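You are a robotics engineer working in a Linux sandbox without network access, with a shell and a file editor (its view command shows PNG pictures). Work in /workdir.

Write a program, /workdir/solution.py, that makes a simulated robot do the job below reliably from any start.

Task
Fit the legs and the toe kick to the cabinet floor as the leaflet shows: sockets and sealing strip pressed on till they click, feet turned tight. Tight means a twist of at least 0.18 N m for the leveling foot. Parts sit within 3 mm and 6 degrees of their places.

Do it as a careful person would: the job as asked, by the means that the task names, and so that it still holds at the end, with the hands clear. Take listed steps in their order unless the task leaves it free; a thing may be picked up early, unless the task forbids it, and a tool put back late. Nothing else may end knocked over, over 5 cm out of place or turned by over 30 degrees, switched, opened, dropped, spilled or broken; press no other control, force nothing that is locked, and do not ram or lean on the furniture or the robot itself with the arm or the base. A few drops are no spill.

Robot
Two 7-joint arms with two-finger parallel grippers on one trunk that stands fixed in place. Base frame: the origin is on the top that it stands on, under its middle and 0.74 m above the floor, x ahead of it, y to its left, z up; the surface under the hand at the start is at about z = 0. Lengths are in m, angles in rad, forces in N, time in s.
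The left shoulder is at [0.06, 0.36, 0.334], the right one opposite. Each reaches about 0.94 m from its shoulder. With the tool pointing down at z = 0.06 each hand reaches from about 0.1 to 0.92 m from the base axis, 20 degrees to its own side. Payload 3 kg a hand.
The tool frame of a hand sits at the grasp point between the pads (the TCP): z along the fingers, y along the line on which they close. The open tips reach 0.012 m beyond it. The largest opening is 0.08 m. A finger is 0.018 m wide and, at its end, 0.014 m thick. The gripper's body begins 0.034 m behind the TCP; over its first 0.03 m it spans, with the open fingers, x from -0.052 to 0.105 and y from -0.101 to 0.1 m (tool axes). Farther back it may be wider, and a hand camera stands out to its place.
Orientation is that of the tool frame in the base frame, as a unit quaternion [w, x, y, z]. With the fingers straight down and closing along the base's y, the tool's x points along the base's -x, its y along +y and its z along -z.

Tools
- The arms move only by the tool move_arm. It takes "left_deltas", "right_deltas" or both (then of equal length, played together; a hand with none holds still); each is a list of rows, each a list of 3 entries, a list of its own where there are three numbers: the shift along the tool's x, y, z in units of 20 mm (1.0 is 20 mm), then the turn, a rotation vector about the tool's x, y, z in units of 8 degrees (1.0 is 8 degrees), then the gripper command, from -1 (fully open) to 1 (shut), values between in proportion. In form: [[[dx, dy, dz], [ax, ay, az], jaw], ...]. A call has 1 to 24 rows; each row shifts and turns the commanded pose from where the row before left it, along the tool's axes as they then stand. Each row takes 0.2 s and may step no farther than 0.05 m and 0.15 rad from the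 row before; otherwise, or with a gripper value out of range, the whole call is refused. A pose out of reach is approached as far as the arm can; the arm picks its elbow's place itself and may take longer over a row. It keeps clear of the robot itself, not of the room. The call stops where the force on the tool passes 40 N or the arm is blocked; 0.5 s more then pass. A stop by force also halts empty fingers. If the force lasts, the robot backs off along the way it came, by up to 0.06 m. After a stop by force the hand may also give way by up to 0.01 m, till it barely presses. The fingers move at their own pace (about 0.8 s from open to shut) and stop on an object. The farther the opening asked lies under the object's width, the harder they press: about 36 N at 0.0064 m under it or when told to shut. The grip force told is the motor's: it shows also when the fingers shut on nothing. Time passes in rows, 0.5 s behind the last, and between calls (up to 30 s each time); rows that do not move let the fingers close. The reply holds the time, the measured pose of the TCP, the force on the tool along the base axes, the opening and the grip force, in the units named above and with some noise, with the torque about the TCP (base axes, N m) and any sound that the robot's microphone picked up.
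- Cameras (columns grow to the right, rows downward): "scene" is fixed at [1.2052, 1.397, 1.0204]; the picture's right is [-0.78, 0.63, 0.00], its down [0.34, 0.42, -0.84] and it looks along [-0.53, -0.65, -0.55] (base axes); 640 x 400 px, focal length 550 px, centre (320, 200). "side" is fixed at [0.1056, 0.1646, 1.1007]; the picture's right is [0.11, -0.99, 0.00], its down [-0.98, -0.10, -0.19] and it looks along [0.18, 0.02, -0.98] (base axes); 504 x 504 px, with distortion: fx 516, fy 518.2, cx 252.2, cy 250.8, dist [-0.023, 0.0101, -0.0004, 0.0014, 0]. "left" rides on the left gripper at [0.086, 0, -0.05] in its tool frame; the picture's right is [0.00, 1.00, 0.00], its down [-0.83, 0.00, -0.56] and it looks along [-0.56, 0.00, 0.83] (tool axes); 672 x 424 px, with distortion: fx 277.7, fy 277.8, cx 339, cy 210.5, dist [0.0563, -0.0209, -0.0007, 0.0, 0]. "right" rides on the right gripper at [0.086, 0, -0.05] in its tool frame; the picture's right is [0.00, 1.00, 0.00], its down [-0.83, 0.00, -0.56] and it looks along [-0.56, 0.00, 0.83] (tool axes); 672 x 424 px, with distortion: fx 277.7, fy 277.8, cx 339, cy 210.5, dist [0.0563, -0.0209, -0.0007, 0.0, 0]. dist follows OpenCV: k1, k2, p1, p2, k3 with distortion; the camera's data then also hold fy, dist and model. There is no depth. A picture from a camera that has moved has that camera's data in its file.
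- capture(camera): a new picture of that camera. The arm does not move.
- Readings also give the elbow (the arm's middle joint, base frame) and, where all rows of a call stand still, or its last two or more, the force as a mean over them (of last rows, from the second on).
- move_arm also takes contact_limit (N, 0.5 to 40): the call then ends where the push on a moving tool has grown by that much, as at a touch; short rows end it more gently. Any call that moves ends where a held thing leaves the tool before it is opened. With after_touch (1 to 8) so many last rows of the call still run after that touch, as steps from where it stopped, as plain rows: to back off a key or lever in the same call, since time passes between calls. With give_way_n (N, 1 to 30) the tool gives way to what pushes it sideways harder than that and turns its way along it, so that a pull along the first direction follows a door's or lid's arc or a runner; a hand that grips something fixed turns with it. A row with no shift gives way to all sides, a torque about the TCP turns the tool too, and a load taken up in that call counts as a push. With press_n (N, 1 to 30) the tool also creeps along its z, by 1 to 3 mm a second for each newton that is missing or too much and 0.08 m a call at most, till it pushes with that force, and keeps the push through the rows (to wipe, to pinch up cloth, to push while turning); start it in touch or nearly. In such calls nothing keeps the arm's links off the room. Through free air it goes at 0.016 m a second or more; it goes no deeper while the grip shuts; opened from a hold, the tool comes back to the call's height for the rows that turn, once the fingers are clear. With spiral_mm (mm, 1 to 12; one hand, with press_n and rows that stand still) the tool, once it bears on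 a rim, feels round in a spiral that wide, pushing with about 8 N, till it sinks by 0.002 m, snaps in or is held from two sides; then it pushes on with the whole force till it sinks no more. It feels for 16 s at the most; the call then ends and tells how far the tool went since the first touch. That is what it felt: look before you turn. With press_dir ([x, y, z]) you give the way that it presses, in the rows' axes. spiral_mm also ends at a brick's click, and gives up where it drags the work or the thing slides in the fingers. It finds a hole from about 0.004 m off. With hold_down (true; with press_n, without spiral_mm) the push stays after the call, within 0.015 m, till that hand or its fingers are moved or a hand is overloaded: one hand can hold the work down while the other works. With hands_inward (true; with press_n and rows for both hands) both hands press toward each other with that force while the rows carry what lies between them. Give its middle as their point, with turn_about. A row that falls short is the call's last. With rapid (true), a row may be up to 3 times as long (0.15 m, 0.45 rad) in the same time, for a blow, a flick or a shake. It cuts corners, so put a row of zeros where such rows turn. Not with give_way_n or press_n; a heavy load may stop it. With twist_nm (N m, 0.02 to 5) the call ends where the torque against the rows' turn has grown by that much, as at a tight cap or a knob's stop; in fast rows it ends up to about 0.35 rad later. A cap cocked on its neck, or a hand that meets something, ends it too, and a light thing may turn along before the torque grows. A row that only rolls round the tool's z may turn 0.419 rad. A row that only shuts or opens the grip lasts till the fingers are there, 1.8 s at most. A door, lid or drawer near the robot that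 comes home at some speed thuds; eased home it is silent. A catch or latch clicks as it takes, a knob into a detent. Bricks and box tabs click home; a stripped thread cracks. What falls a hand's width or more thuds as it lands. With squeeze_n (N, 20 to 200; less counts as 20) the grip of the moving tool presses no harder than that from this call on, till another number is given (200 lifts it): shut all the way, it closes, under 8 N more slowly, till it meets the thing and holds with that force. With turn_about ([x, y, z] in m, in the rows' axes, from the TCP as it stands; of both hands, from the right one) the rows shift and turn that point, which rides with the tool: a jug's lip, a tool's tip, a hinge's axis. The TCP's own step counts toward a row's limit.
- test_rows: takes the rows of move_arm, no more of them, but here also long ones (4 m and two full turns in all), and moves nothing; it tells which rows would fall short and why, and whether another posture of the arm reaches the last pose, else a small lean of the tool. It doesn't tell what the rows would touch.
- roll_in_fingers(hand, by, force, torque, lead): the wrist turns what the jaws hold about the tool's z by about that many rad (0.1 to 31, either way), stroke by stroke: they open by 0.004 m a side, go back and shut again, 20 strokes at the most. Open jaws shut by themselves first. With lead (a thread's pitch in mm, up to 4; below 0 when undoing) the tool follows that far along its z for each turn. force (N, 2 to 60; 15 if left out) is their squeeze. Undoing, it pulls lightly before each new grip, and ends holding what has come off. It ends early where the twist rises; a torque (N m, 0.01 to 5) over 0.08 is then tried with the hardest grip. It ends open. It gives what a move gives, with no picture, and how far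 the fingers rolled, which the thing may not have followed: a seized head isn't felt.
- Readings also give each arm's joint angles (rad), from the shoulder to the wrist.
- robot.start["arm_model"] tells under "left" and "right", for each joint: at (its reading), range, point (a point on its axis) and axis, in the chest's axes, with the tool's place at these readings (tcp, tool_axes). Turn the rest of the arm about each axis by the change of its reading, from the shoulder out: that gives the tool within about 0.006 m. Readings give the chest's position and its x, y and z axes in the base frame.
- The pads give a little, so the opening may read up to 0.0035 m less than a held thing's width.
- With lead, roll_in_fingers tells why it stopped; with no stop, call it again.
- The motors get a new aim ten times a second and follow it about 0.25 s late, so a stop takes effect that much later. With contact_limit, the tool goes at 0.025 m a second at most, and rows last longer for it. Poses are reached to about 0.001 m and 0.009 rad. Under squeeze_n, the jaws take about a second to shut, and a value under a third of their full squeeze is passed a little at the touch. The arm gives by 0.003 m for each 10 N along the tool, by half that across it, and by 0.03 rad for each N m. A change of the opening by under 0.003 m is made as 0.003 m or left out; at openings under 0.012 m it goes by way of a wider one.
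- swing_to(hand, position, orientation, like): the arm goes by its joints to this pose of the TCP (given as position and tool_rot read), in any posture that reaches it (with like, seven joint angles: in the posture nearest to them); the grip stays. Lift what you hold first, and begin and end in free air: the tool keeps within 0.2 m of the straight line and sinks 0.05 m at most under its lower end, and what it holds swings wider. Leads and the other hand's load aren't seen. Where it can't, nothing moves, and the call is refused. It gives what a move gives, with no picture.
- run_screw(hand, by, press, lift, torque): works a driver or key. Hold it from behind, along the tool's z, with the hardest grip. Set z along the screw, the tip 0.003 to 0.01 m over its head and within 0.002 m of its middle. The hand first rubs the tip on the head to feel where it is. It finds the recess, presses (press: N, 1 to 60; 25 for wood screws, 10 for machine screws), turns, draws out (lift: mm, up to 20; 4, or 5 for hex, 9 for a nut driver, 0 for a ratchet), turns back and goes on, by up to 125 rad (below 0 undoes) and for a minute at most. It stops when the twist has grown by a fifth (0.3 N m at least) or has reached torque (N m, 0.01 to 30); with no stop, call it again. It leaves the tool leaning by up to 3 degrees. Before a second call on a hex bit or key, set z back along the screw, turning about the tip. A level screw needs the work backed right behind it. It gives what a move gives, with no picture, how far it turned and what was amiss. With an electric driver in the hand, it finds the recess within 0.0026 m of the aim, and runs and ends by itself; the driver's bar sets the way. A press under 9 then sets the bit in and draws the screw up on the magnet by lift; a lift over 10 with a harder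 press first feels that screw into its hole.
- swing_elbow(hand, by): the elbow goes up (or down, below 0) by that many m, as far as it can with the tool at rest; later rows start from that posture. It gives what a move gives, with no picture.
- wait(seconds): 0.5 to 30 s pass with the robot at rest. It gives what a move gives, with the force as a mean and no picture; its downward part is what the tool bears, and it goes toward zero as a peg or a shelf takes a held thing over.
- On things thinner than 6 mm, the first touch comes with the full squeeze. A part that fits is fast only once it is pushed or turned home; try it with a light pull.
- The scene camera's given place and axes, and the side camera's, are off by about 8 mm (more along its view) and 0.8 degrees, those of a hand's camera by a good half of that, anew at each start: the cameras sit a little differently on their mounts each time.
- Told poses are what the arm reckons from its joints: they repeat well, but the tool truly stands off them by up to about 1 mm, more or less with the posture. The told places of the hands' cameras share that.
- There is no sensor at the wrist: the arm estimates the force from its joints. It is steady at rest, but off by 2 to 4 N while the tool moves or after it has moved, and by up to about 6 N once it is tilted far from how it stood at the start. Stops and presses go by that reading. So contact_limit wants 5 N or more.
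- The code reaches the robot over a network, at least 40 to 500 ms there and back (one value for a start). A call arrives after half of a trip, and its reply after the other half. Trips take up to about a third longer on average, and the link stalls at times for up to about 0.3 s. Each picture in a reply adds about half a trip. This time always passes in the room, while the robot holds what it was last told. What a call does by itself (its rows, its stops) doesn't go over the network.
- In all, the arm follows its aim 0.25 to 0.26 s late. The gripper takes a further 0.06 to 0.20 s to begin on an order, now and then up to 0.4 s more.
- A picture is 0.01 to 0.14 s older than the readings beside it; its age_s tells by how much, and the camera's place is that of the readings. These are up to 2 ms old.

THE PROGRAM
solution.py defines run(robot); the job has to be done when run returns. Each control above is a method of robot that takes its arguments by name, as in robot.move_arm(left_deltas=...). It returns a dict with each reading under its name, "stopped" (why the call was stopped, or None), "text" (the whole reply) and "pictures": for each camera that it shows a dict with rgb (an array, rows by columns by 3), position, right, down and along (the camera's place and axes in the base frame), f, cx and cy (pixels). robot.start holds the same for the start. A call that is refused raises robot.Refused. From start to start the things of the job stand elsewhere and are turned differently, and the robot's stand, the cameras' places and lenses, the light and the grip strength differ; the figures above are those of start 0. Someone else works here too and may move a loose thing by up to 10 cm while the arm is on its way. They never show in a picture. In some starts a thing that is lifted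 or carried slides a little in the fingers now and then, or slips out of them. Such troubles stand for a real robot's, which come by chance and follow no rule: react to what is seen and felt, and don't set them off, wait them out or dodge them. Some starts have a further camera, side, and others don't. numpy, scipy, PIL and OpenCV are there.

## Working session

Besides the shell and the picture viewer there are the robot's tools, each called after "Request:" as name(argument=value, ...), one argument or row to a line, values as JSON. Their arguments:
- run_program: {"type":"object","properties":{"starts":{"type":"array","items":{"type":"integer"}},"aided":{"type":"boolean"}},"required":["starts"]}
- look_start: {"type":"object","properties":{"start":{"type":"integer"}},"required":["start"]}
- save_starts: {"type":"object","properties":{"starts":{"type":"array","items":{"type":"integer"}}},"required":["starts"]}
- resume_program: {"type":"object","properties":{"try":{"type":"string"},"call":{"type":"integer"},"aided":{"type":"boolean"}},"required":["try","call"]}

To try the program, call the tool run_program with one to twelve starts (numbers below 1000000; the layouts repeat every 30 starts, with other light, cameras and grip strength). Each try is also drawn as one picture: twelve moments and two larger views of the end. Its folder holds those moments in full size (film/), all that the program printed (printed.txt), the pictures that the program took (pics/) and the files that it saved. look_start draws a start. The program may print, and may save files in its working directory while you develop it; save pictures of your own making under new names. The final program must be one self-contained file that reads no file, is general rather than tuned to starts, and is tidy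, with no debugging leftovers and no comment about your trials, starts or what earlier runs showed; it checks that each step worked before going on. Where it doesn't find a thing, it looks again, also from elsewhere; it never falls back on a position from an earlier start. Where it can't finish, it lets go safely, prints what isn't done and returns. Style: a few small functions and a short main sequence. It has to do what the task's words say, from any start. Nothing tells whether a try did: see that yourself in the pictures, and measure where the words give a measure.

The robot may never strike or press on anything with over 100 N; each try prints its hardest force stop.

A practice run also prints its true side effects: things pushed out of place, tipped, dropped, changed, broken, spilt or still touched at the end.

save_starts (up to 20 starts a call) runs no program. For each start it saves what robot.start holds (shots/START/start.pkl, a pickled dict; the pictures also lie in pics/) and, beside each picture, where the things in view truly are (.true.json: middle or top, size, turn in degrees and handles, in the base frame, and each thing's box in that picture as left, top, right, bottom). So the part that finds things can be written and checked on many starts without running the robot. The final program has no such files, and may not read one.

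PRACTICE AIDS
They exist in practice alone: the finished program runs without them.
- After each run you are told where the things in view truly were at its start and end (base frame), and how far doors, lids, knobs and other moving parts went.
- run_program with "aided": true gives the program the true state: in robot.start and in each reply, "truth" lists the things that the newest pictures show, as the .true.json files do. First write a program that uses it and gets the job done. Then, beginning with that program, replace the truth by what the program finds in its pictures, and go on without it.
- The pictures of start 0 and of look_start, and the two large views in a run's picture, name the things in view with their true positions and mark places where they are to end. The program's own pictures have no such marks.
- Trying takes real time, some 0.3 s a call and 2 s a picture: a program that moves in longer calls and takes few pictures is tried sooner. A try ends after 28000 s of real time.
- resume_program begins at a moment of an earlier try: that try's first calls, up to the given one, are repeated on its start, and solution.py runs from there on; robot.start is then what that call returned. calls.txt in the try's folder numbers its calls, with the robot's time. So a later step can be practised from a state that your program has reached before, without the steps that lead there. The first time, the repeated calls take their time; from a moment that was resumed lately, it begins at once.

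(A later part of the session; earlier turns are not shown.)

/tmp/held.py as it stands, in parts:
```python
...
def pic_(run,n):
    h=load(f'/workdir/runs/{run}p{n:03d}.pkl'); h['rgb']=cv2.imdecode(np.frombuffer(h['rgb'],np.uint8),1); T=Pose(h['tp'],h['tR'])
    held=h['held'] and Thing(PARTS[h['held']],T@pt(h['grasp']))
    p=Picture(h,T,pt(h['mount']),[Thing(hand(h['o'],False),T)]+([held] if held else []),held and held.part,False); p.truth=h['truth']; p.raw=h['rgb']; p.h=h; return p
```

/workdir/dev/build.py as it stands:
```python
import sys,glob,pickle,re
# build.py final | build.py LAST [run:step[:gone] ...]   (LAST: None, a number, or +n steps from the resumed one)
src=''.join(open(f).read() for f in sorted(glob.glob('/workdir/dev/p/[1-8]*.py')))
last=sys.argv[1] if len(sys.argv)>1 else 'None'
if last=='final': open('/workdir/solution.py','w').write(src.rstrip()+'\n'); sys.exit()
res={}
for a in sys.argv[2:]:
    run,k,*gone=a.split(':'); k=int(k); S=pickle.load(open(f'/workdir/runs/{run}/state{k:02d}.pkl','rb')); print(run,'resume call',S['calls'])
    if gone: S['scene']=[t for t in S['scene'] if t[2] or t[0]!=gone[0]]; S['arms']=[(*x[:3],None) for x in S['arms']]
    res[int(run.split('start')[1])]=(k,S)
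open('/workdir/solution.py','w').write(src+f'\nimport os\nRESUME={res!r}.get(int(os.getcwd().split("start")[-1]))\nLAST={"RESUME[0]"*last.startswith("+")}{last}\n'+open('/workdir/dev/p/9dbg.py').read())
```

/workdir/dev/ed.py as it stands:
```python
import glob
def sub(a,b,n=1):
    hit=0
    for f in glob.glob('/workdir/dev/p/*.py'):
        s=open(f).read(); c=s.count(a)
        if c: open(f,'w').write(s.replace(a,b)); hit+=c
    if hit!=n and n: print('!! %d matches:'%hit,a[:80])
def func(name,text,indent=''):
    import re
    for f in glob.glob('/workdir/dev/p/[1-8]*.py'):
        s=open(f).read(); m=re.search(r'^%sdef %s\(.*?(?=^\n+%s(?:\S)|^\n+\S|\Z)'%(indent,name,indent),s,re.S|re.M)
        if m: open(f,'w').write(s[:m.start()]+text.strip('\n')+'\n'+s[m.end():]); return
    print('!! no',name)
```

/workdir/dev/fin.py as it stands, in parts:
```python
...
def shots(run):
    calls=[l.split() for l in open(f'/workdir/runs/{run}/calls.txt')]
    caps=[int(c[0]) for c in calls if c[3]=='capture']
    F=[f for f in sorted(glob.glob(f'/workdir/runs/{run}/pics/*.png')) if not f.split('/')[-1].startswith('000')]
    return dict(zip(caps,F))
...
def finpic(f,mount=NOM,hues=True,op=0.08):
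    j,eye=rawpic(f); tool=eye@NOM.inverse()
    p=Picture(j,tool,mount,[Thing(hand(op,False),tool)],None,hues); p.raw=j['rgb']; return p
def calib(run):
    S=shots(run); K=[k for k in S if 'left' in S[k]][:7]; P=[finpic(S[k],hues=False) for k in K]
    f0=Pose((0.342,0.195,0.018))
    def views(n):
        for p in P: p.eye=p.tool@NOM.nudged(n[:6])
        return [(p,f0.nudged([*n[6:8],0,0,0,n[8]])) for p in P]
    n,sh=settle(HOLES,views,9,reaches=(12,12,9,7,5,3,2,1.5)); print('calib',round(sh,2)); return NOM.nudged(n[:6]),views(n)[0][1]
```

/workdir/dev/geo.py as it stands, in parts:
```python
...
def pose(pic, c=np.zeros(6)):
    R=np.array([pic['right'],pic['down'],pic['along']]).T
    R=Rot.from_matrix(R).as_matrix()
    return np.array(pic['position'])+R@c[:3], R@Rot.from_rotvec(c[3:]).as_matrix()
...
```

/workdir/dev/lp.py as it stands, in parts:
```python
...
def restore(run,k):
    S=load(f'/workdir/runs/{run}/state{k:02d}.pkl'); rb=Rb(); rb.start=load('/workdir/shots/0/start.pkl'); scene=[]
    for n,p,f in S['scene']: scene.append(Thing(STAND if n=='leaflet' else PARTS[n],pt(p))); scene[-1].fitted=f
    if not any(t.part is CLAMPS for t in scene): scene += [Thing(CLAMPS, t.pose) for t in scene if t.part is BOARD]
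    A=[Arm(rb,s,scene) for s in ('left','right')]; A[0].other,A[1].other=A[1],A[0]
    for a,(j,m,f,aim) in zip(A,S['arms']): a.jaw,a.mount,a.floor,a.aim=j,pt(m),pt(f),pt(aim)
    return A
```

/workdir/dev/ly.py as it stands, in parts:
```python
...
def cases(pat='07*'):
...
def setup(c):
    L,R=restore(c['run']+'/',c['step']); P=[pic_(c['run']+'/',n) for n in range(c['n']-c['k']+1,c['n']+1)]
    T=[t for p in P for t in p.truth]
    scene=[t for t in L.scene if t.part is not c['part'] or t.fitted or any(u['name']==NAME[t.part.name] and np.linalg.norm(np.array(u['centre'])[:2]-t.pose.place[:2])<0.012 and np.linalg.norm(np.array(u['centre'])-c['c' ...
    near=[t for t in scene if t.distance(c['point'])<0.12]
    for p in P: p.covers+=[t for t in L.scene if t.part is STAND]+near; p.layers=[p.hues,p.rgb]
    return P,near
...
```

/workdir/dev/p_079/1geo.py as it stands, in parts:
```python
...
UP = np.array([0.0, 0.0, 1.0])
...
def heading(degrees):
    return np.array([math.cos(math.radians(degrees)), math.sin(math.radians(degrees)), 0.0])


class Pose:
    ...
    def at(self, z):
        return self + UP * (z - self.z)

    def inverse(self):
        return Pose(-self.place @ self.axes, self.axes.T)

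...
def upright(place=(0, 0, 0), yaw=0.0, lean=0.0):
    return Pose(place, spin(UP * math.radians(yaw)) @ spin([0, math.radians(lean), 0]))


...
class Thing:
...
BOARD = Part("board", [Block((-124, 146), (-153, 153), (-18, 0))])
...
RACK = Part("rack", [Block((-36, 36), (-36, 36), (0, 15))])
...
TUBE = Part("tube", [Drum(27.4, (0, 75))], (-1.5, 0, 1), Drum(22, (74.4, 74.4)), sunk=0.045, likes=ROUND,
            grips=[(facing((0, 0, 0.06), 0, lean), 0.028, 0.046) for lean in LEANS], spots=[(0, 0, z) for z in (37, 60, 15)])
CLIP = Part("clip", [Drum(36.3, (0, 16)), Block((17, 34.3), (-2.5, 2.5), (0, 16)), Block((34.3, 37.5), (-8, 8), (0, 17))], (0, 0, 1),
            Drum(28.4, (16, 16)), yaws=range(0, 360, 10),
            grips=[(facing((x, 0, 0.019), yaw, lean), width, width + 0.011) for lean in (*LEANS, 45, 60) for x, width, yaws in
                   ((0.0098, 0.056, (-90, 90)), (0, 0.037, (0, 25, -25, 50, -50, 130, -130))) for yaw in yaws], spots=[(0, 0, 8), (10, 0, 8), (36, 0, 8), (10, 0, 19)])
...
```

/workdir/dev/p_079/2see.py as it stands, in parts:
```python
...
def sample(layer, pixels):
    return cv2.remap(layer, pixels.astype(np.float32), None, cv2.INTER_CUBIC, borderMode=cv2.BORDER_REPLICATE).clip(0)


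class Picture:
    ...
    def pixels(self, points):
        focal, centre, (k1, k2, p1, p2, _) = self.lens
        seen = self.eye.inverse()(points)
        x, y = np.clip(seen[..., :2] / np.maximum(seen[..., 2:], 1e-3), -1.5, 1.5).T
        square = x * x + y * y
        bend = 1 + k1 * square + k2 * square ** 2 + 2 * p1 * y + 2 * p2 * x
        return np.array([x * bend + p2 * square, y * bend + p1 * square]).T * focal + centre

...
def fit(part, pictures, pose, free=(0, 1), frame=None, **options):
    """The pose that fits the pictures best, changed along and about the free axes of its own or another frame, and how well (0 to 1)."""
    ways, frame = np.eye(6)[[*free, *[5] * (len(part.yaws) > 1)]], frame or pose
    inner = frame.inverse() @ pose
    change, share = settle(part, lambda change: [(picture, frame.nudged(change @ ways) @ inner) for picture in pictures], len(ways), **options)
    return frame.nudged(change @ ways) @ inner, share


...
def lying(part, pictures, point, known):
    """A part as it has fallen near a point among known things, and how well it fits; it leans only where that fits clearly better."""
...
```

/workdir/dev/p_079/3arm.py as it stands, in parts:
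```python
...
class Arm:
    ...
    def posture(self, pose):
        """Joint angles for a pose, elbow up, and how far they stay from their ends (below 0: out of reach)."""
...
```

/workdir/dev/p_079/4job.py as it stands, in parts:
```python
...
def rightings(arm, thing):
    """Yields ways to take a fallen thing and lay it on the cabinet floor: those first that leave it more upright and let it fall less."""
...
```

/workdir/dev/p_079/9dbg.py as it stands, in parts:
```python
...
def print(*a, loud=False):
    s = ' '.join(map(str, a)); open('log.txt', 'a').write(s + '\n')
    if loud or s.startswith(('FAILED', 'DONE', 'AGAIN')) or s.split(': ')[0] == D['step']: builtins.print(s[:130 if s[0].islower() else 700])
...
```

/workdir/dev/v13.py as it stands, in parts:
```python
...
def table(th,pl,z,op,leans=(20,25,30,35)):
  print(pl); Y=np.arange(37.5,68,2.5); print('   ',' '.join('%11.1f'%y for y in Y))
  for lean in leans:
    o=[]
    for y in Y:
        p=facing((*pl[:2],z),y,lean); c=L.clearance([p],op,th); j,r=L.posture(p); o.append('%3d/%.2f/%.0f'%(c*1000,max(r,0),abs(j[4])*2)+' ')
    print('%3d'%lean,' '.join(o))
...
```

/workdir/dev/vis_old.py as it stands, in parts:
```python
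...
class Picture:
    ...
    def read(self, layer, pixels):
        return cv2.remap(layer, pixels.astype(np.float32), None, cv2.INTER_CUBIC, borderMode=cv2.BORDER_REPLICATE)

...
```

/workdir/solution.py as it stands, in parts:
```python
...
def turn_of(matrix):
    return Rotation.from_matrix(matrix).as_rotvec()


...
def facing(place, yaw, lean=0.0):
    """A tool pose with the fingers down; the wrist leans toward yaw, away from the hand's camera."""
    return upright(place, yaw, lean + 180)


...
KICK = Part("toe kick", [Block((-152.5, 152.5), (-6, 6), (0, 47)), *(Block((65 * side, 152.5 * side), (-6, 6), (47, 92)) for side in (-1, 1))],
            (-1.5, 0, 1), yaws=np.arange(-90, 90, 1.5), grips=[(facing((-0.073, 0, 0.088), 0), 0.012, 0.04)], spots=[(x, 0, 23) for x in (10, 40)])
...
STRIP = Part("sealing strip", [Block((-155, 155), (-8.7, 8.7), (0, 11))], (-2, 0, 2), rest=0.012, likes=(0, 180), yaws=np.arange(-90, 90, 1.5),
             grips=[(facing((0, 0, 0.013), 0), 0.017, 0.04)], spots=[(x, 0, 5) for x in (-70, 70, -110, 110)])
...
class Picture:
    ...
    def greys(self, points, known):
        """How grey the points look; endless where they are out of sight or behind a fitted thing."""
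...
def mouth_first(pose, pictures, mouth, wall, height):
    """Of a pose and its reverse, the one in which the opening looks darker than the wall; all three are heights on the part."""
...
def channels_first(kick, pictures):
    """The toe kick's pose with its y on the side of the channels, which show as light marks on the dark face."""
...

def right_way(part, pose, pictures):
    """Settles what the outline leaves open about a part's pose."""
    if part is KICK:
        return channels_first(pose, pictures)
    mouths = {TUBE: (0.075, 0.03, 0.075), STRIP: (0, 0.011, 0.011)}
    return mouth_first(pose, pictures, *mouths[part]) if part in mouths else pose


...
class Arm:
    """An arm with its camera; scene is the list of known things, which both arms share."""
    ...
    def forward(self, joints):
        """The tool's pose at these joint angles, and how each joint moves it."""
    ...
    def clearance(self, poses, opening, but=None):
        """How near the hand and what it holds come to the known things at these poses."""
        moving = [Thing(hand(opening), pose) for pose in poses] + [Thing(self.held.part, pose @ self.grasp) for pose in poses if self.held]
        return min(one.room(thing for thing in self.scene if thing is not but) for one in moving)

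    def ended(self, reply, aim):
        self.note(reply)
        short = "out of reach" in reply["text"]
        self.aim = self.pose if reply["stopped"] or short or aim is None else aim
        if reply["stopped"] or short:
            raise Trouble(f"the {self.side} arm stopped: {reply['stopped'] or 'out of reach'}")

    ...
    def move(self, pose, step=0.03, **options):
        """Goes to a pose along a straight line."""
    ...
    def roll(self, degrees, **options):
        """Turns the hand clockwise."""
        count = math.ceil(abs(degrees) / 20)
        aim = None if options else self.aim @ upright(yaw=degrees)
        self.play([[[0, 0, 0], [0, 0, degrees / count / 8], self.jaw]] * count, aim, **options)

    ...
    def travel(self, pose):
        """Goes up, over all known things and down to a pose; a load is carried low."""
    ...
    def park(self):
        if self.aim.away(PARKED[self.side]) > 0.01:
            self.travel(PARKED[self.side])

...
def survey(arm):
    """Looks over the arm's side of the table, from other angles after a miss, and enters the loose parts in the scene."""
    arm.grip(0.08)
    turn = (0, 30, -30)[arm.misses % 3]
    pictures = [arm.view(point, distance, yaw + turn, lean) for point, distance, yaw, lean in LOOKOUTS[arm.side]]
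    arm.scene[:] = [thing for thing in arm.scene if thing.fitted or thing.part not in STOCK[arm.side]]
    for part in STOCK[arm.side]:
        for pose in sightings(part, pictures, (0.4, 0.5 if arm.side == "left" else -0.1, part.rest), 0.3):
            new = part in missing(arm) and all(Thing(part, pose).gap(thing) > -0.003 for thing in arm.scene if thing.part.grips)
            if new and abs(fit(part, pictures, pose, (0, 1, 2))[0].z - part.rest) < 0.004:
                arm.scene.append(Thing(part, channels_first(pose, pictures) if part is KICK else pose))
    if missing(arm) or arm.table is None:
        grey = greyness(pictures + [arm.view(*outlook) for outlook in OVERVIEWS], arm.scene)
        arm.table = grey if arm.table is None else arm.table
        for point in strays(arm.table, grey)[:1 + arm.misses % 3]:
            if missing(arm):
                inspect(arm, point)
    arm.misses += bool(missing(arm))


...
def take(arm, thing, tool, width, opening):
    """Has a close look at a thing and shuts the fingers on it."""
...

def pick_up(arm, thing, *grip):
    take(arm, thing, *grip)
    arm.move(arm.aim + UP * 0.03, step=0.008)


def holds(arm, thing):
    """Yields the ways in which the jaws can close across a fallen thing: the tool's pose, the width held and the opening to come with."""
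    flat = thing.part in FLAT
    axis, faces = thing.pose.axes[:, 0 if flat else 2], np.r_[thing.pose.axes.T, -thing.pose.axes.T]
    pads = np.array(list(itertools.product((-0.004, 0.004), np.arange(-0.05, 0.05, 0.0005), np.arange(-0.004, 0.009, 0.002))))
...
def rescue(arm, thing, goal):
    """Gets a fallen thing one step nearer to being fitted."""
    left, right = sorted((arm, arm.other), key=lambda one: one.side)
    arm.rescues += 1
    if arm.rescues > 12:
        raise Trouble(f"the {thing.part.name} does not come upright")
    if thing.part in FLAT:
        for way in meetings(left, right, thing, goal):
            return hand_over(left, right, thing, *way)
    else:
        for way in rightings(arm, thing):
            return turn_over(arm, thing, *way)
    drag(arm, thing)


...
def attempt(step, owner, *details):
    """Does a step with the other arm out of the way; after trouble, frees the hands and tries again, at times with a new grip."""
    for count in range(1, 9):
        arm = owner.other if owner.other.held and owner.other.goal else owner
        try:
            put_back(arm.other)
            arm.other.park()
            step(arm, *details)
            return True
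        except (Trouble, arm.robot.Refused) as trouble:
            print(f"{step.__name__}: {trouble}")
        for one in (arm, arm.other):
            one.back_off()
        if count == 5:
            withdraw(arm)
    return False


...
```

View /tmp/m.png

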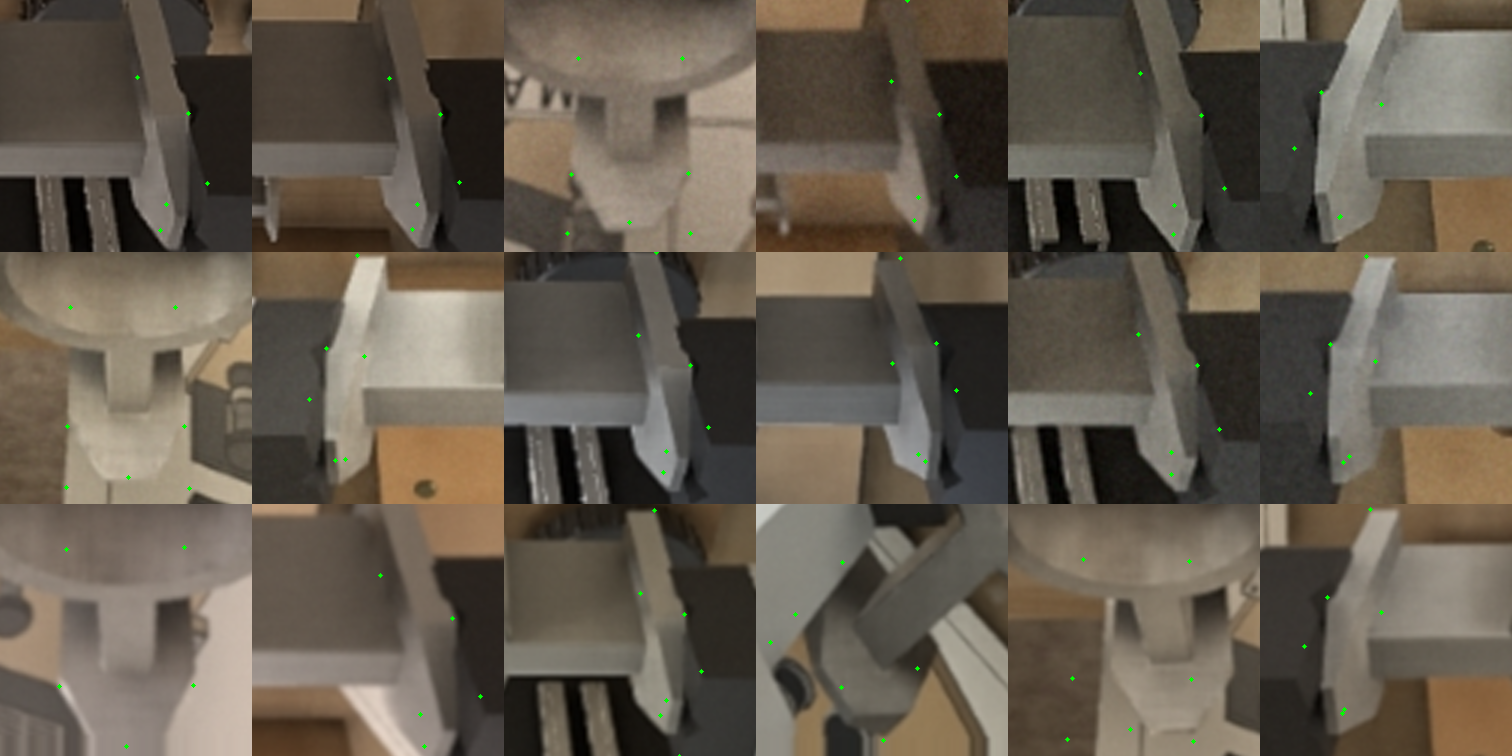

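```bash
cd /workdir/dev; cat > /tmp/a.py <<'E'
exec(open('/workdir/dev/fin.py').read())
from multiprocessing import Pool
def line(pose,pictures):
    dips=[]
    for picture in pictures:
        eye=pose.inverse()(picture.eye.place); b=math.degrees(math.atan2(eye[1],eye[0]))
        wall=np.array([[heading(b+a)*0.0137+UP*z for z in np.arange(0.051,0.065,0.0005)] for a in range(-40,41,5)])
        sh=np.log(sample(picture.rgb,picture.pixels(pose(wall))).mean(2)+10).mean(0)
        dips.append((np.minimum(sh[:-8],sh[8:])-sh[4:-4]))
    return np.array(dips)
def go(c):
    if isinstance(c,tuple):
        run,ks,pt0=c; S=shots(run); m,fl=calib(run); P=[finpic(S[k],m) for k in ks]; near=[Thing(BOARD,fl)]; name=run,ks[-1]
    else: P,near=setup(c); pt0=c['point']; name=c['run'],c['n']
    th,sh=lying(TUBE,P,np.array(pt0),near); a,b=line(th.pose,P),line(th.pose@upright(UP*0.075,lean=180),P)
    return name,round(sh,2),round(th.pose.tilt),a.max(1)*100,b.max(1)*100,a.mean(0).argmax()*.5+53,b.mean(0).argmax()*.5+53
C=[c for c in cases('07[0-6]*') if c['part'] is TUBE and c['there']]
C+=[('079_start20',ks,(0.335,0.195,0.03)) for ks in ((516,518,520,522),(610,612,614,616),(492,494,496,498),(302,304,306,308))]+[('079_start20',(467,469,471,474),(0.33,0.48,0.03)),('079_start20',(362,365,367,370),(0.32,0.52,0.03))]
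np.set_printoptions(precision=0)
with Pool(2) as pool:
    for r in pool.map(go,C): print(*r)
E
python3 /tmp/a.py | grep -v calib
cat > /tmp/b.py <<'E'
exec(open('/workdir/dev/fin.py').read())
out=[]
for f in sorted(glob.glob('/workdir/runs/07[0-6]*/state02.pkl')):
    run=f.split('/')[-2]; L,R=restore(run+'/',2)
    P=[pic_(run+'/',n) for n in (21,22,23,24)]
    for t in L.scene:
        if t.part is CLIP:
            p,s=fit(CLIP,P,t.pose,(0,1,2,4)); out.append(math.degrees(math.asin(p.axes[2,0])))
print(np.sort(out).round(1))
run='079_start22'; S=shots(run); m,fl=calib(run)
for ks in ([283,285,287],[290,292,296,299,302,304],[308]):
  P=[finpic(S[k],m,False) for k in ks]; p,s=fit(CLIP,P,upright((0.5096,0.169,0),104.8),(0,1,2,4)); print(ks,math.degrees(math.asin(p.axes[2,0])),s)
E
python3 /tmp/b.py
```

```text
('070_start10', 43) 0.81 90 [2. 0. 6. 0. 5. 6.] [ 1.  0.  0.  0. -0.  1.] 55.5 57.5
('070_start10', 55) 0.99 0 [12. 13. 10. 12.] [-0. -0. -0. -0.] 55.5 55.0
('070_start10', 69) 0.67 105 [-0. -0. -0.  1.  1.  1.] [0. 0. 0. 0. 0. 1.] 60.5 59.0
('070_start13', 41) 0.95 0 [6. 6. 8. 7.] [ 1. -1.  1.  1.] 55.5 54.0
('070_start13', 46) 0.79 90 [0. 1. 5. 5.] [1. 1. 1. 0.] 55.0 63.0
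('070_start13', 51) 0.96 180 [-0.  0. -1.  3.] [1. 1. 1. 1.] 55.0 62.0
('070_start13', 62) 0.9 180 [-0.  1.  0.  1.] [0. 1. 0. 0.] 58.0 56.0
('070_start13', 74) 0.61 90 [8. 4. 2. 0.] [-1.  0.  1.  1.] 55.0 59.5
('070_start14', 42) 0.78 0 [11. 10.  9. 10.  9.] [-1. -0.  0.  0.  0.] 55.0 53.5
('070_start14', 54) 0.87 0 [10. 11.  8.  9.] [-1. -1.  0. -0.] 55.5 54.5
('070_start14', 59) 0.86 90 [ 0.  1.  5. 10.] [-0.  0.  0.  0.] 55.0 59.0
('070_start14', 62) 0.98 0 [9. 9.] [-1. -1.] 56.0 55.5
('070_start14', 67) 0.85 90 [-0.  1.  9.  5.] [ 1.  0. -0. -0.] 55.0 60.5
('071_start10', 54) 0.8 89 [11.  9.  0.  1.  2.  7.] [ 0.  0. -0.  0.  1.  0.] 55.5 53.5
('071_start13', 56) 0.71 90 [2. 4. 5. 1.] [1. 1. 1. 0.] 55.0 61.0
('071_start13', 68) 0.84 0 [7. 7. 8. 8.] [ 1. -0.  0.  0.] 55.0 53.5
('071_start13', 81) 0.66 90 [5. 3. 7. 4. 1.] [1. 1. 2. 1. 1.] 54.5 56.5
('071_start13', 86) 0.86 0 [6. 8. 5. 7.] [ 0. -1. -0.  1.] 55.5 59.5
('071_start17', 48) 0.42 94 [ 1. -0.  4.] [0. 7. 1.] 61.5 55.0
('073_start17', 51) 0.72 90 [1. 1. 1. 9. 6. 2.] [1. 1. 1. 0. 0. 1.] 54.5 53.5
('073_start17', 56) 0.87 0 [11. 11. 10. 11.] [-0. -1.  0.  0.] 56.0 53.0
('074_start10', 53) 0.67 90 [12.  6.  0.  1.  2.  6.] [-0.  0.  0.  0. -0.  1.] 55.0 58.0
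('074_start10', 59) 0.59 90 [10. 10.  2.  0.  3.  7.] [ 0.  0.  0.  0. -0.  0.] 55.5 57.0
('074_start10', 65) 0.63 90 [13.  7.  3.  0.  3.  5.] [0. 0. 0. 0. 0. 0.] 55.0 63.0
('074_start10', 71) 0.67 90 [14. 10.  0.  0.  3.  6.] [-0.  0.  0.  0.  0.  0.] 55.0 63.0
('074_start10', 77) 0.69 90 [16. 10.  0.  1.  3.  7.] [ 0.  0.  0.  0. -0.  0.] 55.0 57.0
('074_start10', 83) 0.67 90 [11. 10.  0.  0.  3.  6.] [ 0.  0.  0.  0.  0. -0.] 55.0 63.0
('074_start10', 89) 0.7 90 [15. 11.  1.  0.  4.  8.] [ 0.  0. -0.  0. -0.  1.] 55.0 56.0
('074_start10', 95) 0.73 90 [12. 11.  1.  0.  3.  7.] [0. 0. 0. 1. 0. 1.] 55.0 54.5
('074_start10', 101) 0.73 90 [12. 10.  0.  0.  2.  7.] [0. 0. 0. 0. 0. 1.] 55.0 61.0
('074_start10', 107) 0.57 90 [13.  8.  2.  0.  4.  8.] [0. 0. 0. 1. 0. 1.] 55.0 55.0
('074_start10', 113) 0.57 90 [13. 10.  1.  0.  4.  8.] [0. 0. 0. 1. 1. 1.] 55.0 53.5
('074_start10', 119) 0.71 90 [14. 10.  1.  0.  4.  8.] [0. 1. 0. 0. 0. 0.] 55.0 53.0
('074_start10', 125) 0.6 90 [14. 11.  2.  0.  4.  8.] [ 0.  0. -0.  0.  0.  0.] 55.0 60.0
('074_start10', 131) 0.76 90 [14.  9.  2.  0.  4.  7.] [0. 0. 0. 0. 0. 1.] 55.0 62.5
('074_start10', 137) 0.67 90 [13.  8.  2.  0.  4.  7.] [0. 0. 0. 0. 0. 0.] 55.0 61.0
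('074_start10', 143) 0.6 90 [14. 11.  2.  0.  3.  7.] [0. 0. 1. 0. 1. 0.] 55.0 62.5
('074_start10', 149) 0.69 90 [14. 10.  1.  0.  3.  7.] [ 0.  0. -0.  0.  0.  0.] 55.0 53.0
('074_start10', 155) 0.64 90 [11. 10.  1.  0.  4.  7.] [0. 0. 0. 1. 0. 0.] 55.0 54.0
('074_start10', 161) 0.61 90 [16.  9.  1.  1.  4.  8.] [ 1.  1.  1.  0. -0.  1.] 55.0 62.0
('074_start10', 167) 0.68 90 [12. 11.  2.  0.  6.  9.] [0. 0. 0. 0. 0. 1.] 54.5 56.0
('074_start10', 173) 0.65 90 [13.  8.  2.  0.  4.  8.] [ 0.  0.  0.  0.  1. -0.] 55.0 57.0
('074_start10', 179) 0.65 90 [12.  9.  2.  0.  3.  8.] [0. 0. 0. 0. 0. 0.] 55.0 63.0
('074_start10', 185) 0.59 90 [15. 12.  2.  0.  2.  8.] [-0. -0.  0.  1. -0.  0.] 55.0 60.5
('074_start10', 191) 0.78 90 [14. 11.  1.  0.  3.  8.] [0. 1. 0. 0. 0. 1.] 55.0 56.5
('074_start10', 197) 0.75 90 [13.  9.  1.  0.  4.  7.] [0. 0. 0. 0. 0. 1.] 55.5 55.0
('074_start10', 203) 0.6 90 [14. 10.  2.  0.  5.  7.] [0. 1. 0. 0. 1. 0.] 55.0 60.5
('074_start10', 209) 0.63 90 [13. 10.  1.  1.  3.  8.] [ 0.  0. -0.  0.  0.  0.] 55.0 62.0
('074_start10', 215) 0.75 89 [11.  9.  1.  0.  3.  7.] [0. 0. 0. 1. 1. 0.] 55.0 59.5
('074_start10', 221) 0.65 90 [10. 10.  2.  1.  3.  7.] [ 1. -0.  0.  0.  0.  0.] 55.0 62.0
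('074_start10', 227) 0.65 90 [10.  9.  2.  0.  2.  6.] [ 0.  0. -0.  0.  0.  0.] 55.0 54.5
('074_start10', 233) 0.7 90 [12.  8.  1.  0.  3.  7.] [ 0.  0. -0.  0.  0.  0.] 55.0 62.5
('074_start10', 239) 0.72 90 [12. 11.  0.  0.  3.  8.] [0. 0. 0. 0. 0. 0.] 55.0 57.0
('074_start10', 245) 0.64 90 [12.  9.  0.  0.  4.  9.] [0. 0. 0. 0. 0. 0.] 55.0 62.0
('074_start10', 251) 0.76 89 [13. 11.  1.  0.  3.  6.] [ 0. -0. -0.  0.  0. -0.] 55.0 62.5
('074_start10', 257) 0.75 89 [14. 11.  1.  0.  3.  6.] [0. 0. 0. 0. 0. 0.] 55.0 57.0
('074_start10', 263) 0.65 90 [13.  9.  1.  0.  5.  7.] [ 0.  1.  0.  0. -0.  0.] 55.0 60.0
('074_start10', 269) 0.67 90 [12.  9.  1.  0.  3.  8.] [-0.  0.  0. -0.  0.  1.] 55.0 60.5
('074_start10', 275) 0.74 90 [13. 10.  1.  0.  3.  9.] [0. 0. 0. 0. 0. 0.] 55.0 63.0
('074_start10', 281) 0.69 90 [11.  8.  1.  0.  3.  7.] [ 0.  0. -0.  0.  0.  0.] 55.0 63.0
('074_start10', 287) 0.75 90 [14. 10.  2.  0.  4.  6.] [0. 0. 0. 0. 0. 1.] 55.0 59.0
('074_start10', 293) 0.7 90 [12. 11.  1.  0.  2.  6.] [1. 0. 0. 0. 0. 0.] 55.0 60.0
('074_start10', 299) 0.74 90 [15. 11.  1.  0.  3.  8.] [-0.  0.  0.  0.  1.  0.] 55.0 62.5
('074_start10', 305) 0.68 90 [14.  9.  0.  1.  3.  7.] [0. 1. 1. 0. 0. 0.] 55.0 55.5
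('074_start10', 311) 0.63 90 [14. 10.  2.  0.  3.  9.] [0. 0. 0. 0. 0. 0.] 55.0 54.0
('074_start10', 317) 0.6 90 [13. 11.  2.  1.  5.  6.] [ 0. -0.  0.  0.  1.  0.] 55.0 61.0
('074_start10', 323) 0.61 90 [14.  9.  1.  1.  3.  6.] [-0.  0.  0.  0.  1.  0.] 55.0 55.0
('074_start10', 329) 0.77 90 [12. 10.  1.  0.  3.  8.] [0. 0. 0. 0. 0. 1.] 55.0 62.5
('074_start10', 335) 0.74 90 [13.  9.  1.  0.  2.  7.] [-0. -0. -0.  0.  0.  0.] 55.0 58.5
('074_start10', 341) 0.68 90 [15.  9.  1.  0.  3.  7.] [ 0.  0. -0.  0.  0.  0.] 55.0 60.0
('074_start10', 347) 0.69 90 [14.  9.  1.  0.  4.  7.] [0. 0. 0. 0. 0. 1.] 55.0 54.0
('074_start10', 353) 0.68 90 [13. 11.  2.  0.  3.  8.] [-0.  0.  0.  1.  0.  0.] 55.0 58.0
('074_start10', 359) 0.69 90 [14. 13.  2.  0.  4.  9.] [0. 0. 0. 0. 0. 1.] 55.0 57.0
('074_start10', 365) 0.66 90 [15.  9.  1.  0.  3.  8.] [0. 0. 0. 0. 1. 0.] 55.0 62.0
('074_start10', 371) 0.63 90 [13.  9.  3.  0.  3.  7.] [0. 0. 0. 0. 0. 1.] 55.0 62.0
('074_start10', 377) 0.72 90 [13.  9.  0. -0.  4.  7.] [0. 0. 0. 1. 0. 0.] 55.0 54.0
('074_start10', 383) 0.74 90 [ 9. 10.  2.  0.  3.  9.] [1. 0. 0. 0. 0. 0.] 55.0 53.0
('074_start10', 389) 0.68 90 [15.  9.  1.  0.  3.  7.] [ 0. -0.  0.  0.  0.  1.] 55.0 54.5
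('075_start17', 46) 0.72 90 [0. 1.] [7. 9.] 56.5 55.5
('075_start17', 51) 0.89 180 [0. 0. 0. 1.] [1. 1. 1. 1.] 58.5 60.5
('075_start17', 56) 0.75 90 [10. 14.  8.  8.] [ 0.  1. -0.  0.] 55.0 63.0
('075_start17', 61) 0.88 0 [ 9. 10. 11. 12.] [-0.  0.  0. -0.] 55.0 55.5
('076_start44', 50) 0.79 0 [6. 8. 6. 9. 3.] [-1. -3. -1. -0. -1.] 55.0 56.0
('079_start20', 522) 0.82 90 [ 1.  0.  0. -0.] [12. 11.  4.  5.] 53.5 55.5
('079_start20', 616) 0.75 90 [ 0.  1.  0. -0.] [ 9. 14.  6.  7.] 56.0 55.5
('079_start20', 498) 0.9 180 [-1. -2.  3. -0.] [0. 1. 0. 1.] 56.0 61.5
('079_start20', 308) 0.91 0 [10. 11.  9.  9.] [-1. -0. -0.  0.] 54.0 53.0
('079_start20', 474) 0.85 90 [0. 0. 0. 0.] [11.  6.  9. 10.] 60.5 55.0
('079_start20', 370) 0.72 90 [ 0. -1.  0. -0.] [15.  7.  7. -1.] 62.0 55.5
[-2.9 -2.4 -2.3 -1.8 -1.8 -1.7 -1.5 -1.1 -1.1 -1.1 -1.1 -1.1 -1.  -1.  -1.  -1.  -1.  -0.9 -0.9 -0.7 -0.7 -0.6 -0.5 -0.5 -0.4 -0.4 -0.4 -0.4 -0.4 -0.3 -0.3 -0.3 -0.2 -0.2 -0.2 -0.1 -0.  -0.   0.1
  0.1  0.1  0.2  0.2  0.2  0.3  0.4  0.4  0.5  0.5  0.5  0.6  0.7  0.7  0.8  0.8  0.8  0.8  0.8  0.9  0.9  1.   1.1  1.3  1.5  1.5  1.5  1.6  1.7  1.8  1.8  2.   2.6]
calib 1.0
[283, 285, 287] 5.493419646773434 0.8876280877034559
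[290, 292, 296, 299, 302, 304] 7.815072590790604 0.6973741087458426
[308] 6.244994241968049 0.9346581612716406
```

```bash
cd /workdir/dev; sed -n 375,412p ../runs/079_start20/calls.txt | awk '{printf "%s:%s:%s ", $1,$2,substr($4,1,2)}'; echo; cat > /tmp/a.py <<'E'
exec(open('/workdir/dev/fin.py').read())
run='079_start20'; S=shots(run); m,fl=calib(run)
L,R=restore('076_start14/',8)
P=[finpic(S[k],m) for k in (362,365,367,370)]
L.scene[:]=[t for t in L.scene if not (t.part is TUBE and abs(t.pose.place[0]-0.325)<0.01) and t.part is not CLIP]
th,sh=lying(TUBE,P,np.array((0.32,0.52,0.03)),[t for t in L.scene if t.part is RACK]); print(ps(th.pose),th.pose.axes[:,2])
for pose in (th.pose,th.pose@upright(UP*0.075,lean=180)):
  t=Thing(TUBE,pose,fallen=True); L.scene.append(t)
  for i,(g,end) in zip(range(3),rightings(L,t)):
    print('grip',ps(g[0]),g[1:],L.posture(g[0]),'end',ps(end),L.posture(end),'laid',(end@g[0].inverse()@pose).tilt)
    print('   up',L.posture(end.at(0.16)), 'raised', L.posture(g[0].at(0.12)))
  L.scene.remove(t)
E
python3 /tmp/a.py; grep -h "out of reach" ../runs/07[0-6]*/log.txt | grep -o "(row [0-9]*: [^;]*" | sed 's/row [0-9]*//' | sort | uniq -c
```

```text
375:818.7:ca 376:819.8:mo 377:822.6:mo 378:823.6:mo 379:825.1:mo 380:827.3:mo 381:831.0:mo 382:832.9:mo 383:834.7:mo 384:837.8:sw 385:838.6:mo 386:839.6:mo 387:840.7:mo 388:841.6:mo 389:842.4:mo 390:843.5:mo 391:844.3:mo 392:845.4:mo 393:846.4:mo 394:847.3:mo 395:848.1:mo 396:849.0:mo 397:849.8:mo 398:850.9:mo 399:851.7:mo 400:852.6:mo 401:853.4:mo 402:855.4:mo 403:857.2:mo 404:859.7:mo 405:861.1:mo 406:862.0:sw 407:863.0:mo 408:863.2:ca 409:864.2:mo 410:866.9:mo 411:867.9:mo 412:869.4:mo 
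calib 0.99
[264.11 496.85  28.26] 79.5 t90.0 [ 0.82  0.57 -0.  ]
grip [315.89 532.44  31.09] 34.5 t45.0 (np.float64(0.027), np.float64(0.039)) (array([-0.59,  0.43, -0.  ,  2.43,  0.01,  1.06,  0.  ]), np.float64(0.6074901554935828)) end [342.12 194.65  81.83] -150.0 t45.0 (array([ 0.41,  0.24, -0.12,  2.57,  0.66,  1.06, -2.88]), np.float64(0.4717550477077106)) laid 7.137374956788638e-15
   up (array([ 0.4 ,  0.01, -0.13,  2.59,  0.56,  1.22, -2.74]), np.float64(0.44593515836773934)) raised (array([-0.59,  0.19, -0.  ,  2.47,  0.01,  1.27,  0.  ]), np.float64(0.5697900769959094))
grip [315.89 532.44  31.09] 34.5 t45.0 (np.float64(0.027), np.float64(0.039)) (array([-0.59,  0.43, -0.  ,  2.43,  0.01,  1.06,  0.  ]), np.float64(0.6074901554935828)) end [342.08 284.65  81.83] -120.0 t45.0 (array([ 0.14,  0.13, -0.18,  2.74,  0.85,  0.97, -2.88]), np.float64(0.29770850410270366)) laid 1.2255601261953063e-14
   up (array([ 0.05, -0.14, -0.13,  2.78,  0.69,  1.12, -2.67]), np.float64(0.254745753648459)) raised (array([-0.59,  0.19, -0.  ,  2.47,  0.01,  1.27,  0.  ]), np.float64(0.5697900769959094))
grip [315.89 532.44  31.09] 34.5 t45.0 (np.float64(0.027), np.float64(0.039)) (array([-0.59,  0.43, -0.  ,  2.43,  0.01,  1.06,  0.  ]), np.float64(0.6074901554935828)) end [342.08 284.65  81.83] -150.0 t45.0 (array([ 0.17,  0.21, -0.11,  2.6 ,  0.48,  1.08, -2.96]), np.float64(0.4329091711439732)) laid 7.137374956788638e-15
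   up (array([ 0.14, -0.02, -0.11,  2.62,  0.4 ,  1.27, -2.85]), np.float64(0.41651894588549965)) raised (array([-0.59,  0.19, -0.  ,  2.47,  0.01,  1.27,  0.  ]), np.float64(0.5697900769959094))
grip [314.41 531.43  32.12] 34.5 t15.0 (np.float64(0.027), np.float64(0.039)) (array([-0.59,  0.21, -0.  ,  2.81,  0.01,  0.38,  0.  ]), np.float64(0.22741888520478337)) end [342.12 194.65  44.03] 30.0 t60.0 (array([ 0.37,  0.5 , -0.15,  2.38,  0.72,  1.29,  0.14]), np.float64(0.6563497976088151)) laid 45.000000000000036
   up (array([ 0.35,  0.17, -0.17,  2.46,  0.62,  1.47,  0.31]), np.float64(0.5762441329016417)) raised (array([-0.59, -0.13,  0.  ,  2.84,  0.  ,  0.69,  0.01]), np.float64(0.19319592630222537))
grip [314.41 531.43  32.12] 34.5 t15.0 (np.float64(0.027), np.float64(0.039)) (array([-0.59,  0.21, -0.  ,  2.81,  0.01,  0.38,  0.  ]), np.float64(0.22741888520478337)) end [272.12 194.62  44.03] 60.0 t60.0 (array([ 0.48,  0.36, -0.29,  2.76,  1.25,  1.15,  0.01]), np.float64(0.2812602118752898)) laid 45.00000000000003
   up (array([ 0.33, -0.16, -0.22,  2.91,  0.98,  1.2 ,  0.39]), np.float64(0.12625476420904524)) raised (array([-0.59, -0.13,  0.  ,  2.84,  0.  ,  0.69,  0.01]), np.float64(0.19319592630222537))
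grip [314.41 531.43  32.12] 34.5 t15.0 (np.float64(0.027), np.float64(0.039)) (array([-0.59,  0.21, -0.  ,  2.81,  0.01,  0.38,  0.  ]), np.float64(0.22741888520478337)) end [342.12 194.65  41.19] 60.0 t45.0 (array([ 0.42,  0.3 , -0.16,  2.67,  1.19,  0.88,  0.21]), np.float64(0.368221622901002)) laid 60.00000000000001
   up (array([ 0.33, -0.13, -0.13,  2.78,  0.89,  1.01,  0.57]), np.float64(0.2552941510850766)) raised (array([-0.59, -0.13,  0.  ,  2.84,  0.  ,  0.69,  0.01]), np.float64(0.19319592630222537))
      8 (: joint 2, 4 at its end (1 is at the shoulder)
      2 (: joint 2, 4, 7 at its end (1 is at the shoulder)
      3 (: joint 4 at its end (1 is at the shoulder)
      7 (: joint 4, 7 at its end (1 is at the shoulder)
     11 (: the arm is stretched
     17 (: the arm would meet the other arm
      9 (: the arm would meet the robot's body
```

View /workdir/runs/079_start20/film/08_902s.png

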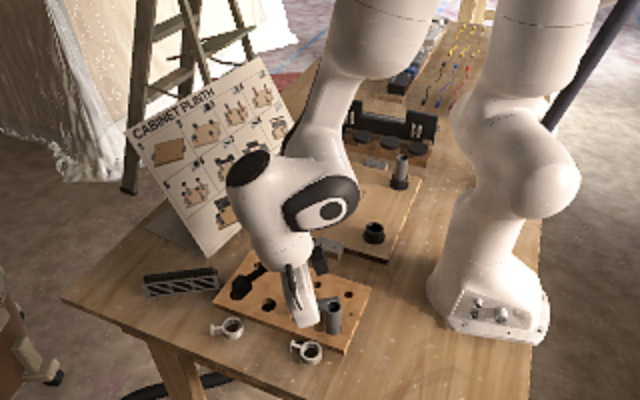

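```bash
cd /workdir/dev; cat > /tmp/e.py <<'E'
exec(open('/workdir/dev/ed.py').read())
func('right_way','''
def seam_first(tube, pictures):
    """The lying tube's pose with its z toward the open end, near which a dark seam runs round it."""
    def seam(pose):
        dips = []
        for picture in pictures:
            x, y, _ = pose.inverse()(picture.eye.place)
            wall = [[heading(math.degrees(math.atan2(y, x)) + turn) * 0.0137 + UP * z for z in np.arange(0.051, 0.06, 0.0005)] for turn in range(-40, 41, 5)]
            shades = np.log(sample(picture.rgb, picture.pixels(pose(wall))).mean(2) + 10).mean(0)
            dips.append(max(np.minimum(shades[:-8], shades[8:]) - shades[4:-4]))
        return np.mean(dips)
    return max((tube, tube @ upright(UP * 0.075, lean=180)), key=seam)


def tip_first(clip, pictures):
    """The clip's pose with its z toward the tip of its head; lying on that tip, it holds its head up."""
    def both(pose):
        return sorted((pose, pose @ upright(UP * 0.016, 180, 180)), key=lambda one: one.tilt)
    if abs(clip.axes[2, 2]) < 0.975:
        return max(both(clip), key=lambda pose: np.median([picture.greys(pose([[(0.036, 0, 0.02)]]), []) for picture in pictures]))
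    sloping = fit(CLIP, pictures, both(clip)[0], (0, 1, 2, 4))[0]
    return both(sloping)[1] if sloping.axes[2, 0] > 0.07 else both(clip)[0]


def right_way(part, pose, pictures):
    """Settles what the outline leaves open about a part's pose."""
    if part is TUBE:
        return seam_first(pose, pictures) if abs(pose.axes[2, 2]) < 0.85 else mouth_first(pose, pictures, 0.075, 0.03, 0.075)
    if part is STRIP:
        return mouth_first(pose, pictures, 0, 0.011, 0.011)
    return channels_first(pose, pictures) if part is KICK else tip_first(pose, pictures) if part is CLIP else pose
''')
sub("""                arm.scene.append(Thing(part, channels_first(pose, pictures) if part is KICK else pose))
""","""                pose = right_way(part, pose, pictures) if part in (KICK, CLIP) else pose
                arm.scene.append(Thing(part, pose, fallen=pose.tilt > 90))
""")
sub("arm.rescues > 12","arm.rescues > 24")
sub("for count in range(1, 9):","for count in range(1, 11):")
func('pick_up','''
def pick_up(arm, thing, *grip):
    """Takes a thing and lifts it; near the table's edge, it is first drawn inward low over the table."""
    take(arm, thing, *grip)
    arm.move(arm.aim + UP * 0.03, step=0.008)
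    inward = [arm.aim + heading(-90) * far for far in (0.02, 0.04, 0.06, 0.08)]
    if arm.aim.place[1] > 0.5 and arm.clearance(inward, arm.opening) > 0.008 and arm.posture(inward[-1])[1] > 0.15:
        arm.move(inward[-1], step=0.016)
''')
E
python3 /tmp/e.py; python3 build.py final; cat >> ../solution.py <<'E'

def run(robot):
    scene=[]; L,R=Arm(robot,'left',scene),Arm(robot,'right',scene); R.park()
    a=facing((0.316,0.532,0.12),34.5,45)
    for yaw,lean,z in ((-150,-45,0.122),(-120,-45,0.122),(-90,-45,0.122),(30,45,0.122),(-150,-45,0.2)):
        L.travel(a); e=facing((0.342,0.195,z),yaw,lean); j=L.posture(e)[0]
        way=L.aim.inverse()@e
        if yaw==-150 and z<0.2: print(robot.test_rows(left_deltas=[[(way.place/0.02).tolist(),(turn_of(way.axes)/np.radians(8)).tolist(),-1]])['text'][:500])
        try:
            L.ended(robot.swing_to(hand='left',position=e.place.tolist(),like=j.tolist(),orientation=np.roll(Rotation.from_matrix(e.axes).as_quat(),1).tolist()),e); print(yaw,lean,'ok',j.round(2),L.joints.round(2))
        except robot.Refused as x:
            print(yaw,lean,z,'REFUSED',x,L.joints.round(2),j.round(2))
            try:
                mid=(L.joints+j)/2
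                for p,q in ((L.forward(mid)[0],mid),(e,j)): L.ended(robot.swing_to(hand='left',position=p.place.tolist(),like=q.tolist(),orientation=np.roll(Rotation.from_matrix(p.axes).as_quat(),1).tolist()),p); print(' half ok',p.place.round(3))
            except robot.Refused as x: print(' half refused',x)
    print(L.model['range'].round(2).tolist())
E
```

```text
(no output)
```

Request:
resume_program(
  try="079_start20",
  call=0,
  aided=true,
)

```text
refused: call: 1 to 683 in that try
```

Request:
run_program(
  starts=[20],
  aided=true,
)

```text
start 20: the program ran to its end; ended at 61 s after 22 calls; force stops 0; side effects: none; picture: runs/080_start20/film.png
truly, at the start (base frame, m): leg tube middle [0.26, 0.54, 0.038], turned 0.0 degrees; leg tube middle [0.325, 0.54, 0.038], turned 0.0 degrees; leg tube middle [0.39, 0.54, 0.038], turned 0.0 degrees; leg tube middle [0.455, 0.54, 0.038], turned 0.0 degrees; toe kick clip middle [0.287, 0.597, 0.012], turned -89.0 degrees; toe kick clip middle [0.435, 0.611, 0.012], turned -58.0 degrees; toe kick middle [0.38, -0.146, 0.046], turned -180.0 degrees; vent grille middle [0.566, 0.562, 0.025], turned 33.0 degrees; leg socket middle [0.26, 0.46, 0.023], turned 0.0 degrees; leveling foot middle [0.255, -0.06, 0.022], turned 0.0 degrees; leg socket middle [0.325, 0.46, 0.023], turned 0.0 degrees; leveling foot middle [0.332, -0.06, 0.022], turned 0.0 degrees; leg socket middle [0.39, 0.46, 0.023], turned 0.0 degrees; leveling foot middle [0.409, -0.06, 0.022], turned 0.0 degrees; leg socket middle [0.455, 0.46, 0.023], turned 0.0 degrees; leveling foot middle [0.486, -0.06, 0.022], turned 0.0 degrees
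truly, at the end (base frame, m): leg tube middle [0.26, 0.54, 0.038], turned 0.0 degrees; leg tube middle [0.325, 0.54, 0.038], turned 0.0 degrees; leg tube middle [0.39, 0.54, 0.038], turned 0.0 degrees; leg tube middle [0.455, 0.54, 0.038], turned 0.0 degrees; toe kick clip middle [0.287, 0.597, 0.012], turned -89.0 degrees; toe kick clip middle [0.435, 0.611, 0.012], turned -58.0 degrees; toe kick middle [0.38, -0.146, 0.046], turned -180.0 degrees; vent grille middle [0.566, 0.562, 0.025], turned 33.0 degrees; leg socket middle [0.26, 0.46, 0.023], turned 0.0 degrees; leveling foot middle [0.255, -0.06, 0.022], turned 0.0 degrees; leg socket middle [0.325, 0.46, 0.023], turned 0.0 degrees; leveling foot middle [0.332, -0.06, 0.022], turned 0.0 degrees; leg socket middle [0.39, 0.46, 0.023], turned 0.0 degrees; leveling foot middle [0.409, -0.06, 0.022], turned 0.0 degrees; leg socket middle [0.455, 0.46, 0.023], turned 0.0 degrees; leveling foot middle [0.486, -0.06, 0.022], turned 0.0 degrees
left hand would fall short: row 1 (row 1: joint 2, 7 at its end (1 is at the shoulder); short by 0.066 m and 0.593 rad; another posture of the arm reaches the last pose)
-150 -45 ok [ 0.4   0.11 -0.13  2.59  0.61  1.14 -2.81] [ 0.38  0.12 -0.1   2.58  0.6   1.14 -2.8 ]
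-120 -45 ok [ 0.38 -0.   -0.15  2.76  0.98  0.95 -2.69] [ 0.03 -0.    0.19  2.76  0.98  0.95 -2.69]
-90 -45 ok [ 0.41 -0.12 -0.11  2.92  1.5   0.73 -2.65] [ 0.29 -0.12  0.    2.92  1.51  0.75 -2.65]
30 45 ok [ 0.4   0.11 -0.13  2.59  0.6   1.14  0.33] [ 0.39  0.11 -0.11  2.59  0.6   1.13  0.34]
-150 -45 ok [ 0.39 -0.1  -0.14  2.58  0.52  1.31 -2.68] [ 0.29 -0.1  -0.04  2.58  0.53  1.31 -2.68]
[[-2.86, 2.86], [-1.73, 1.73], [-2.86, 2.86], [0.1, 3.04], [-2.86, 2.86], [-0.58, 3.12], [-3.65, 2.08]]
```

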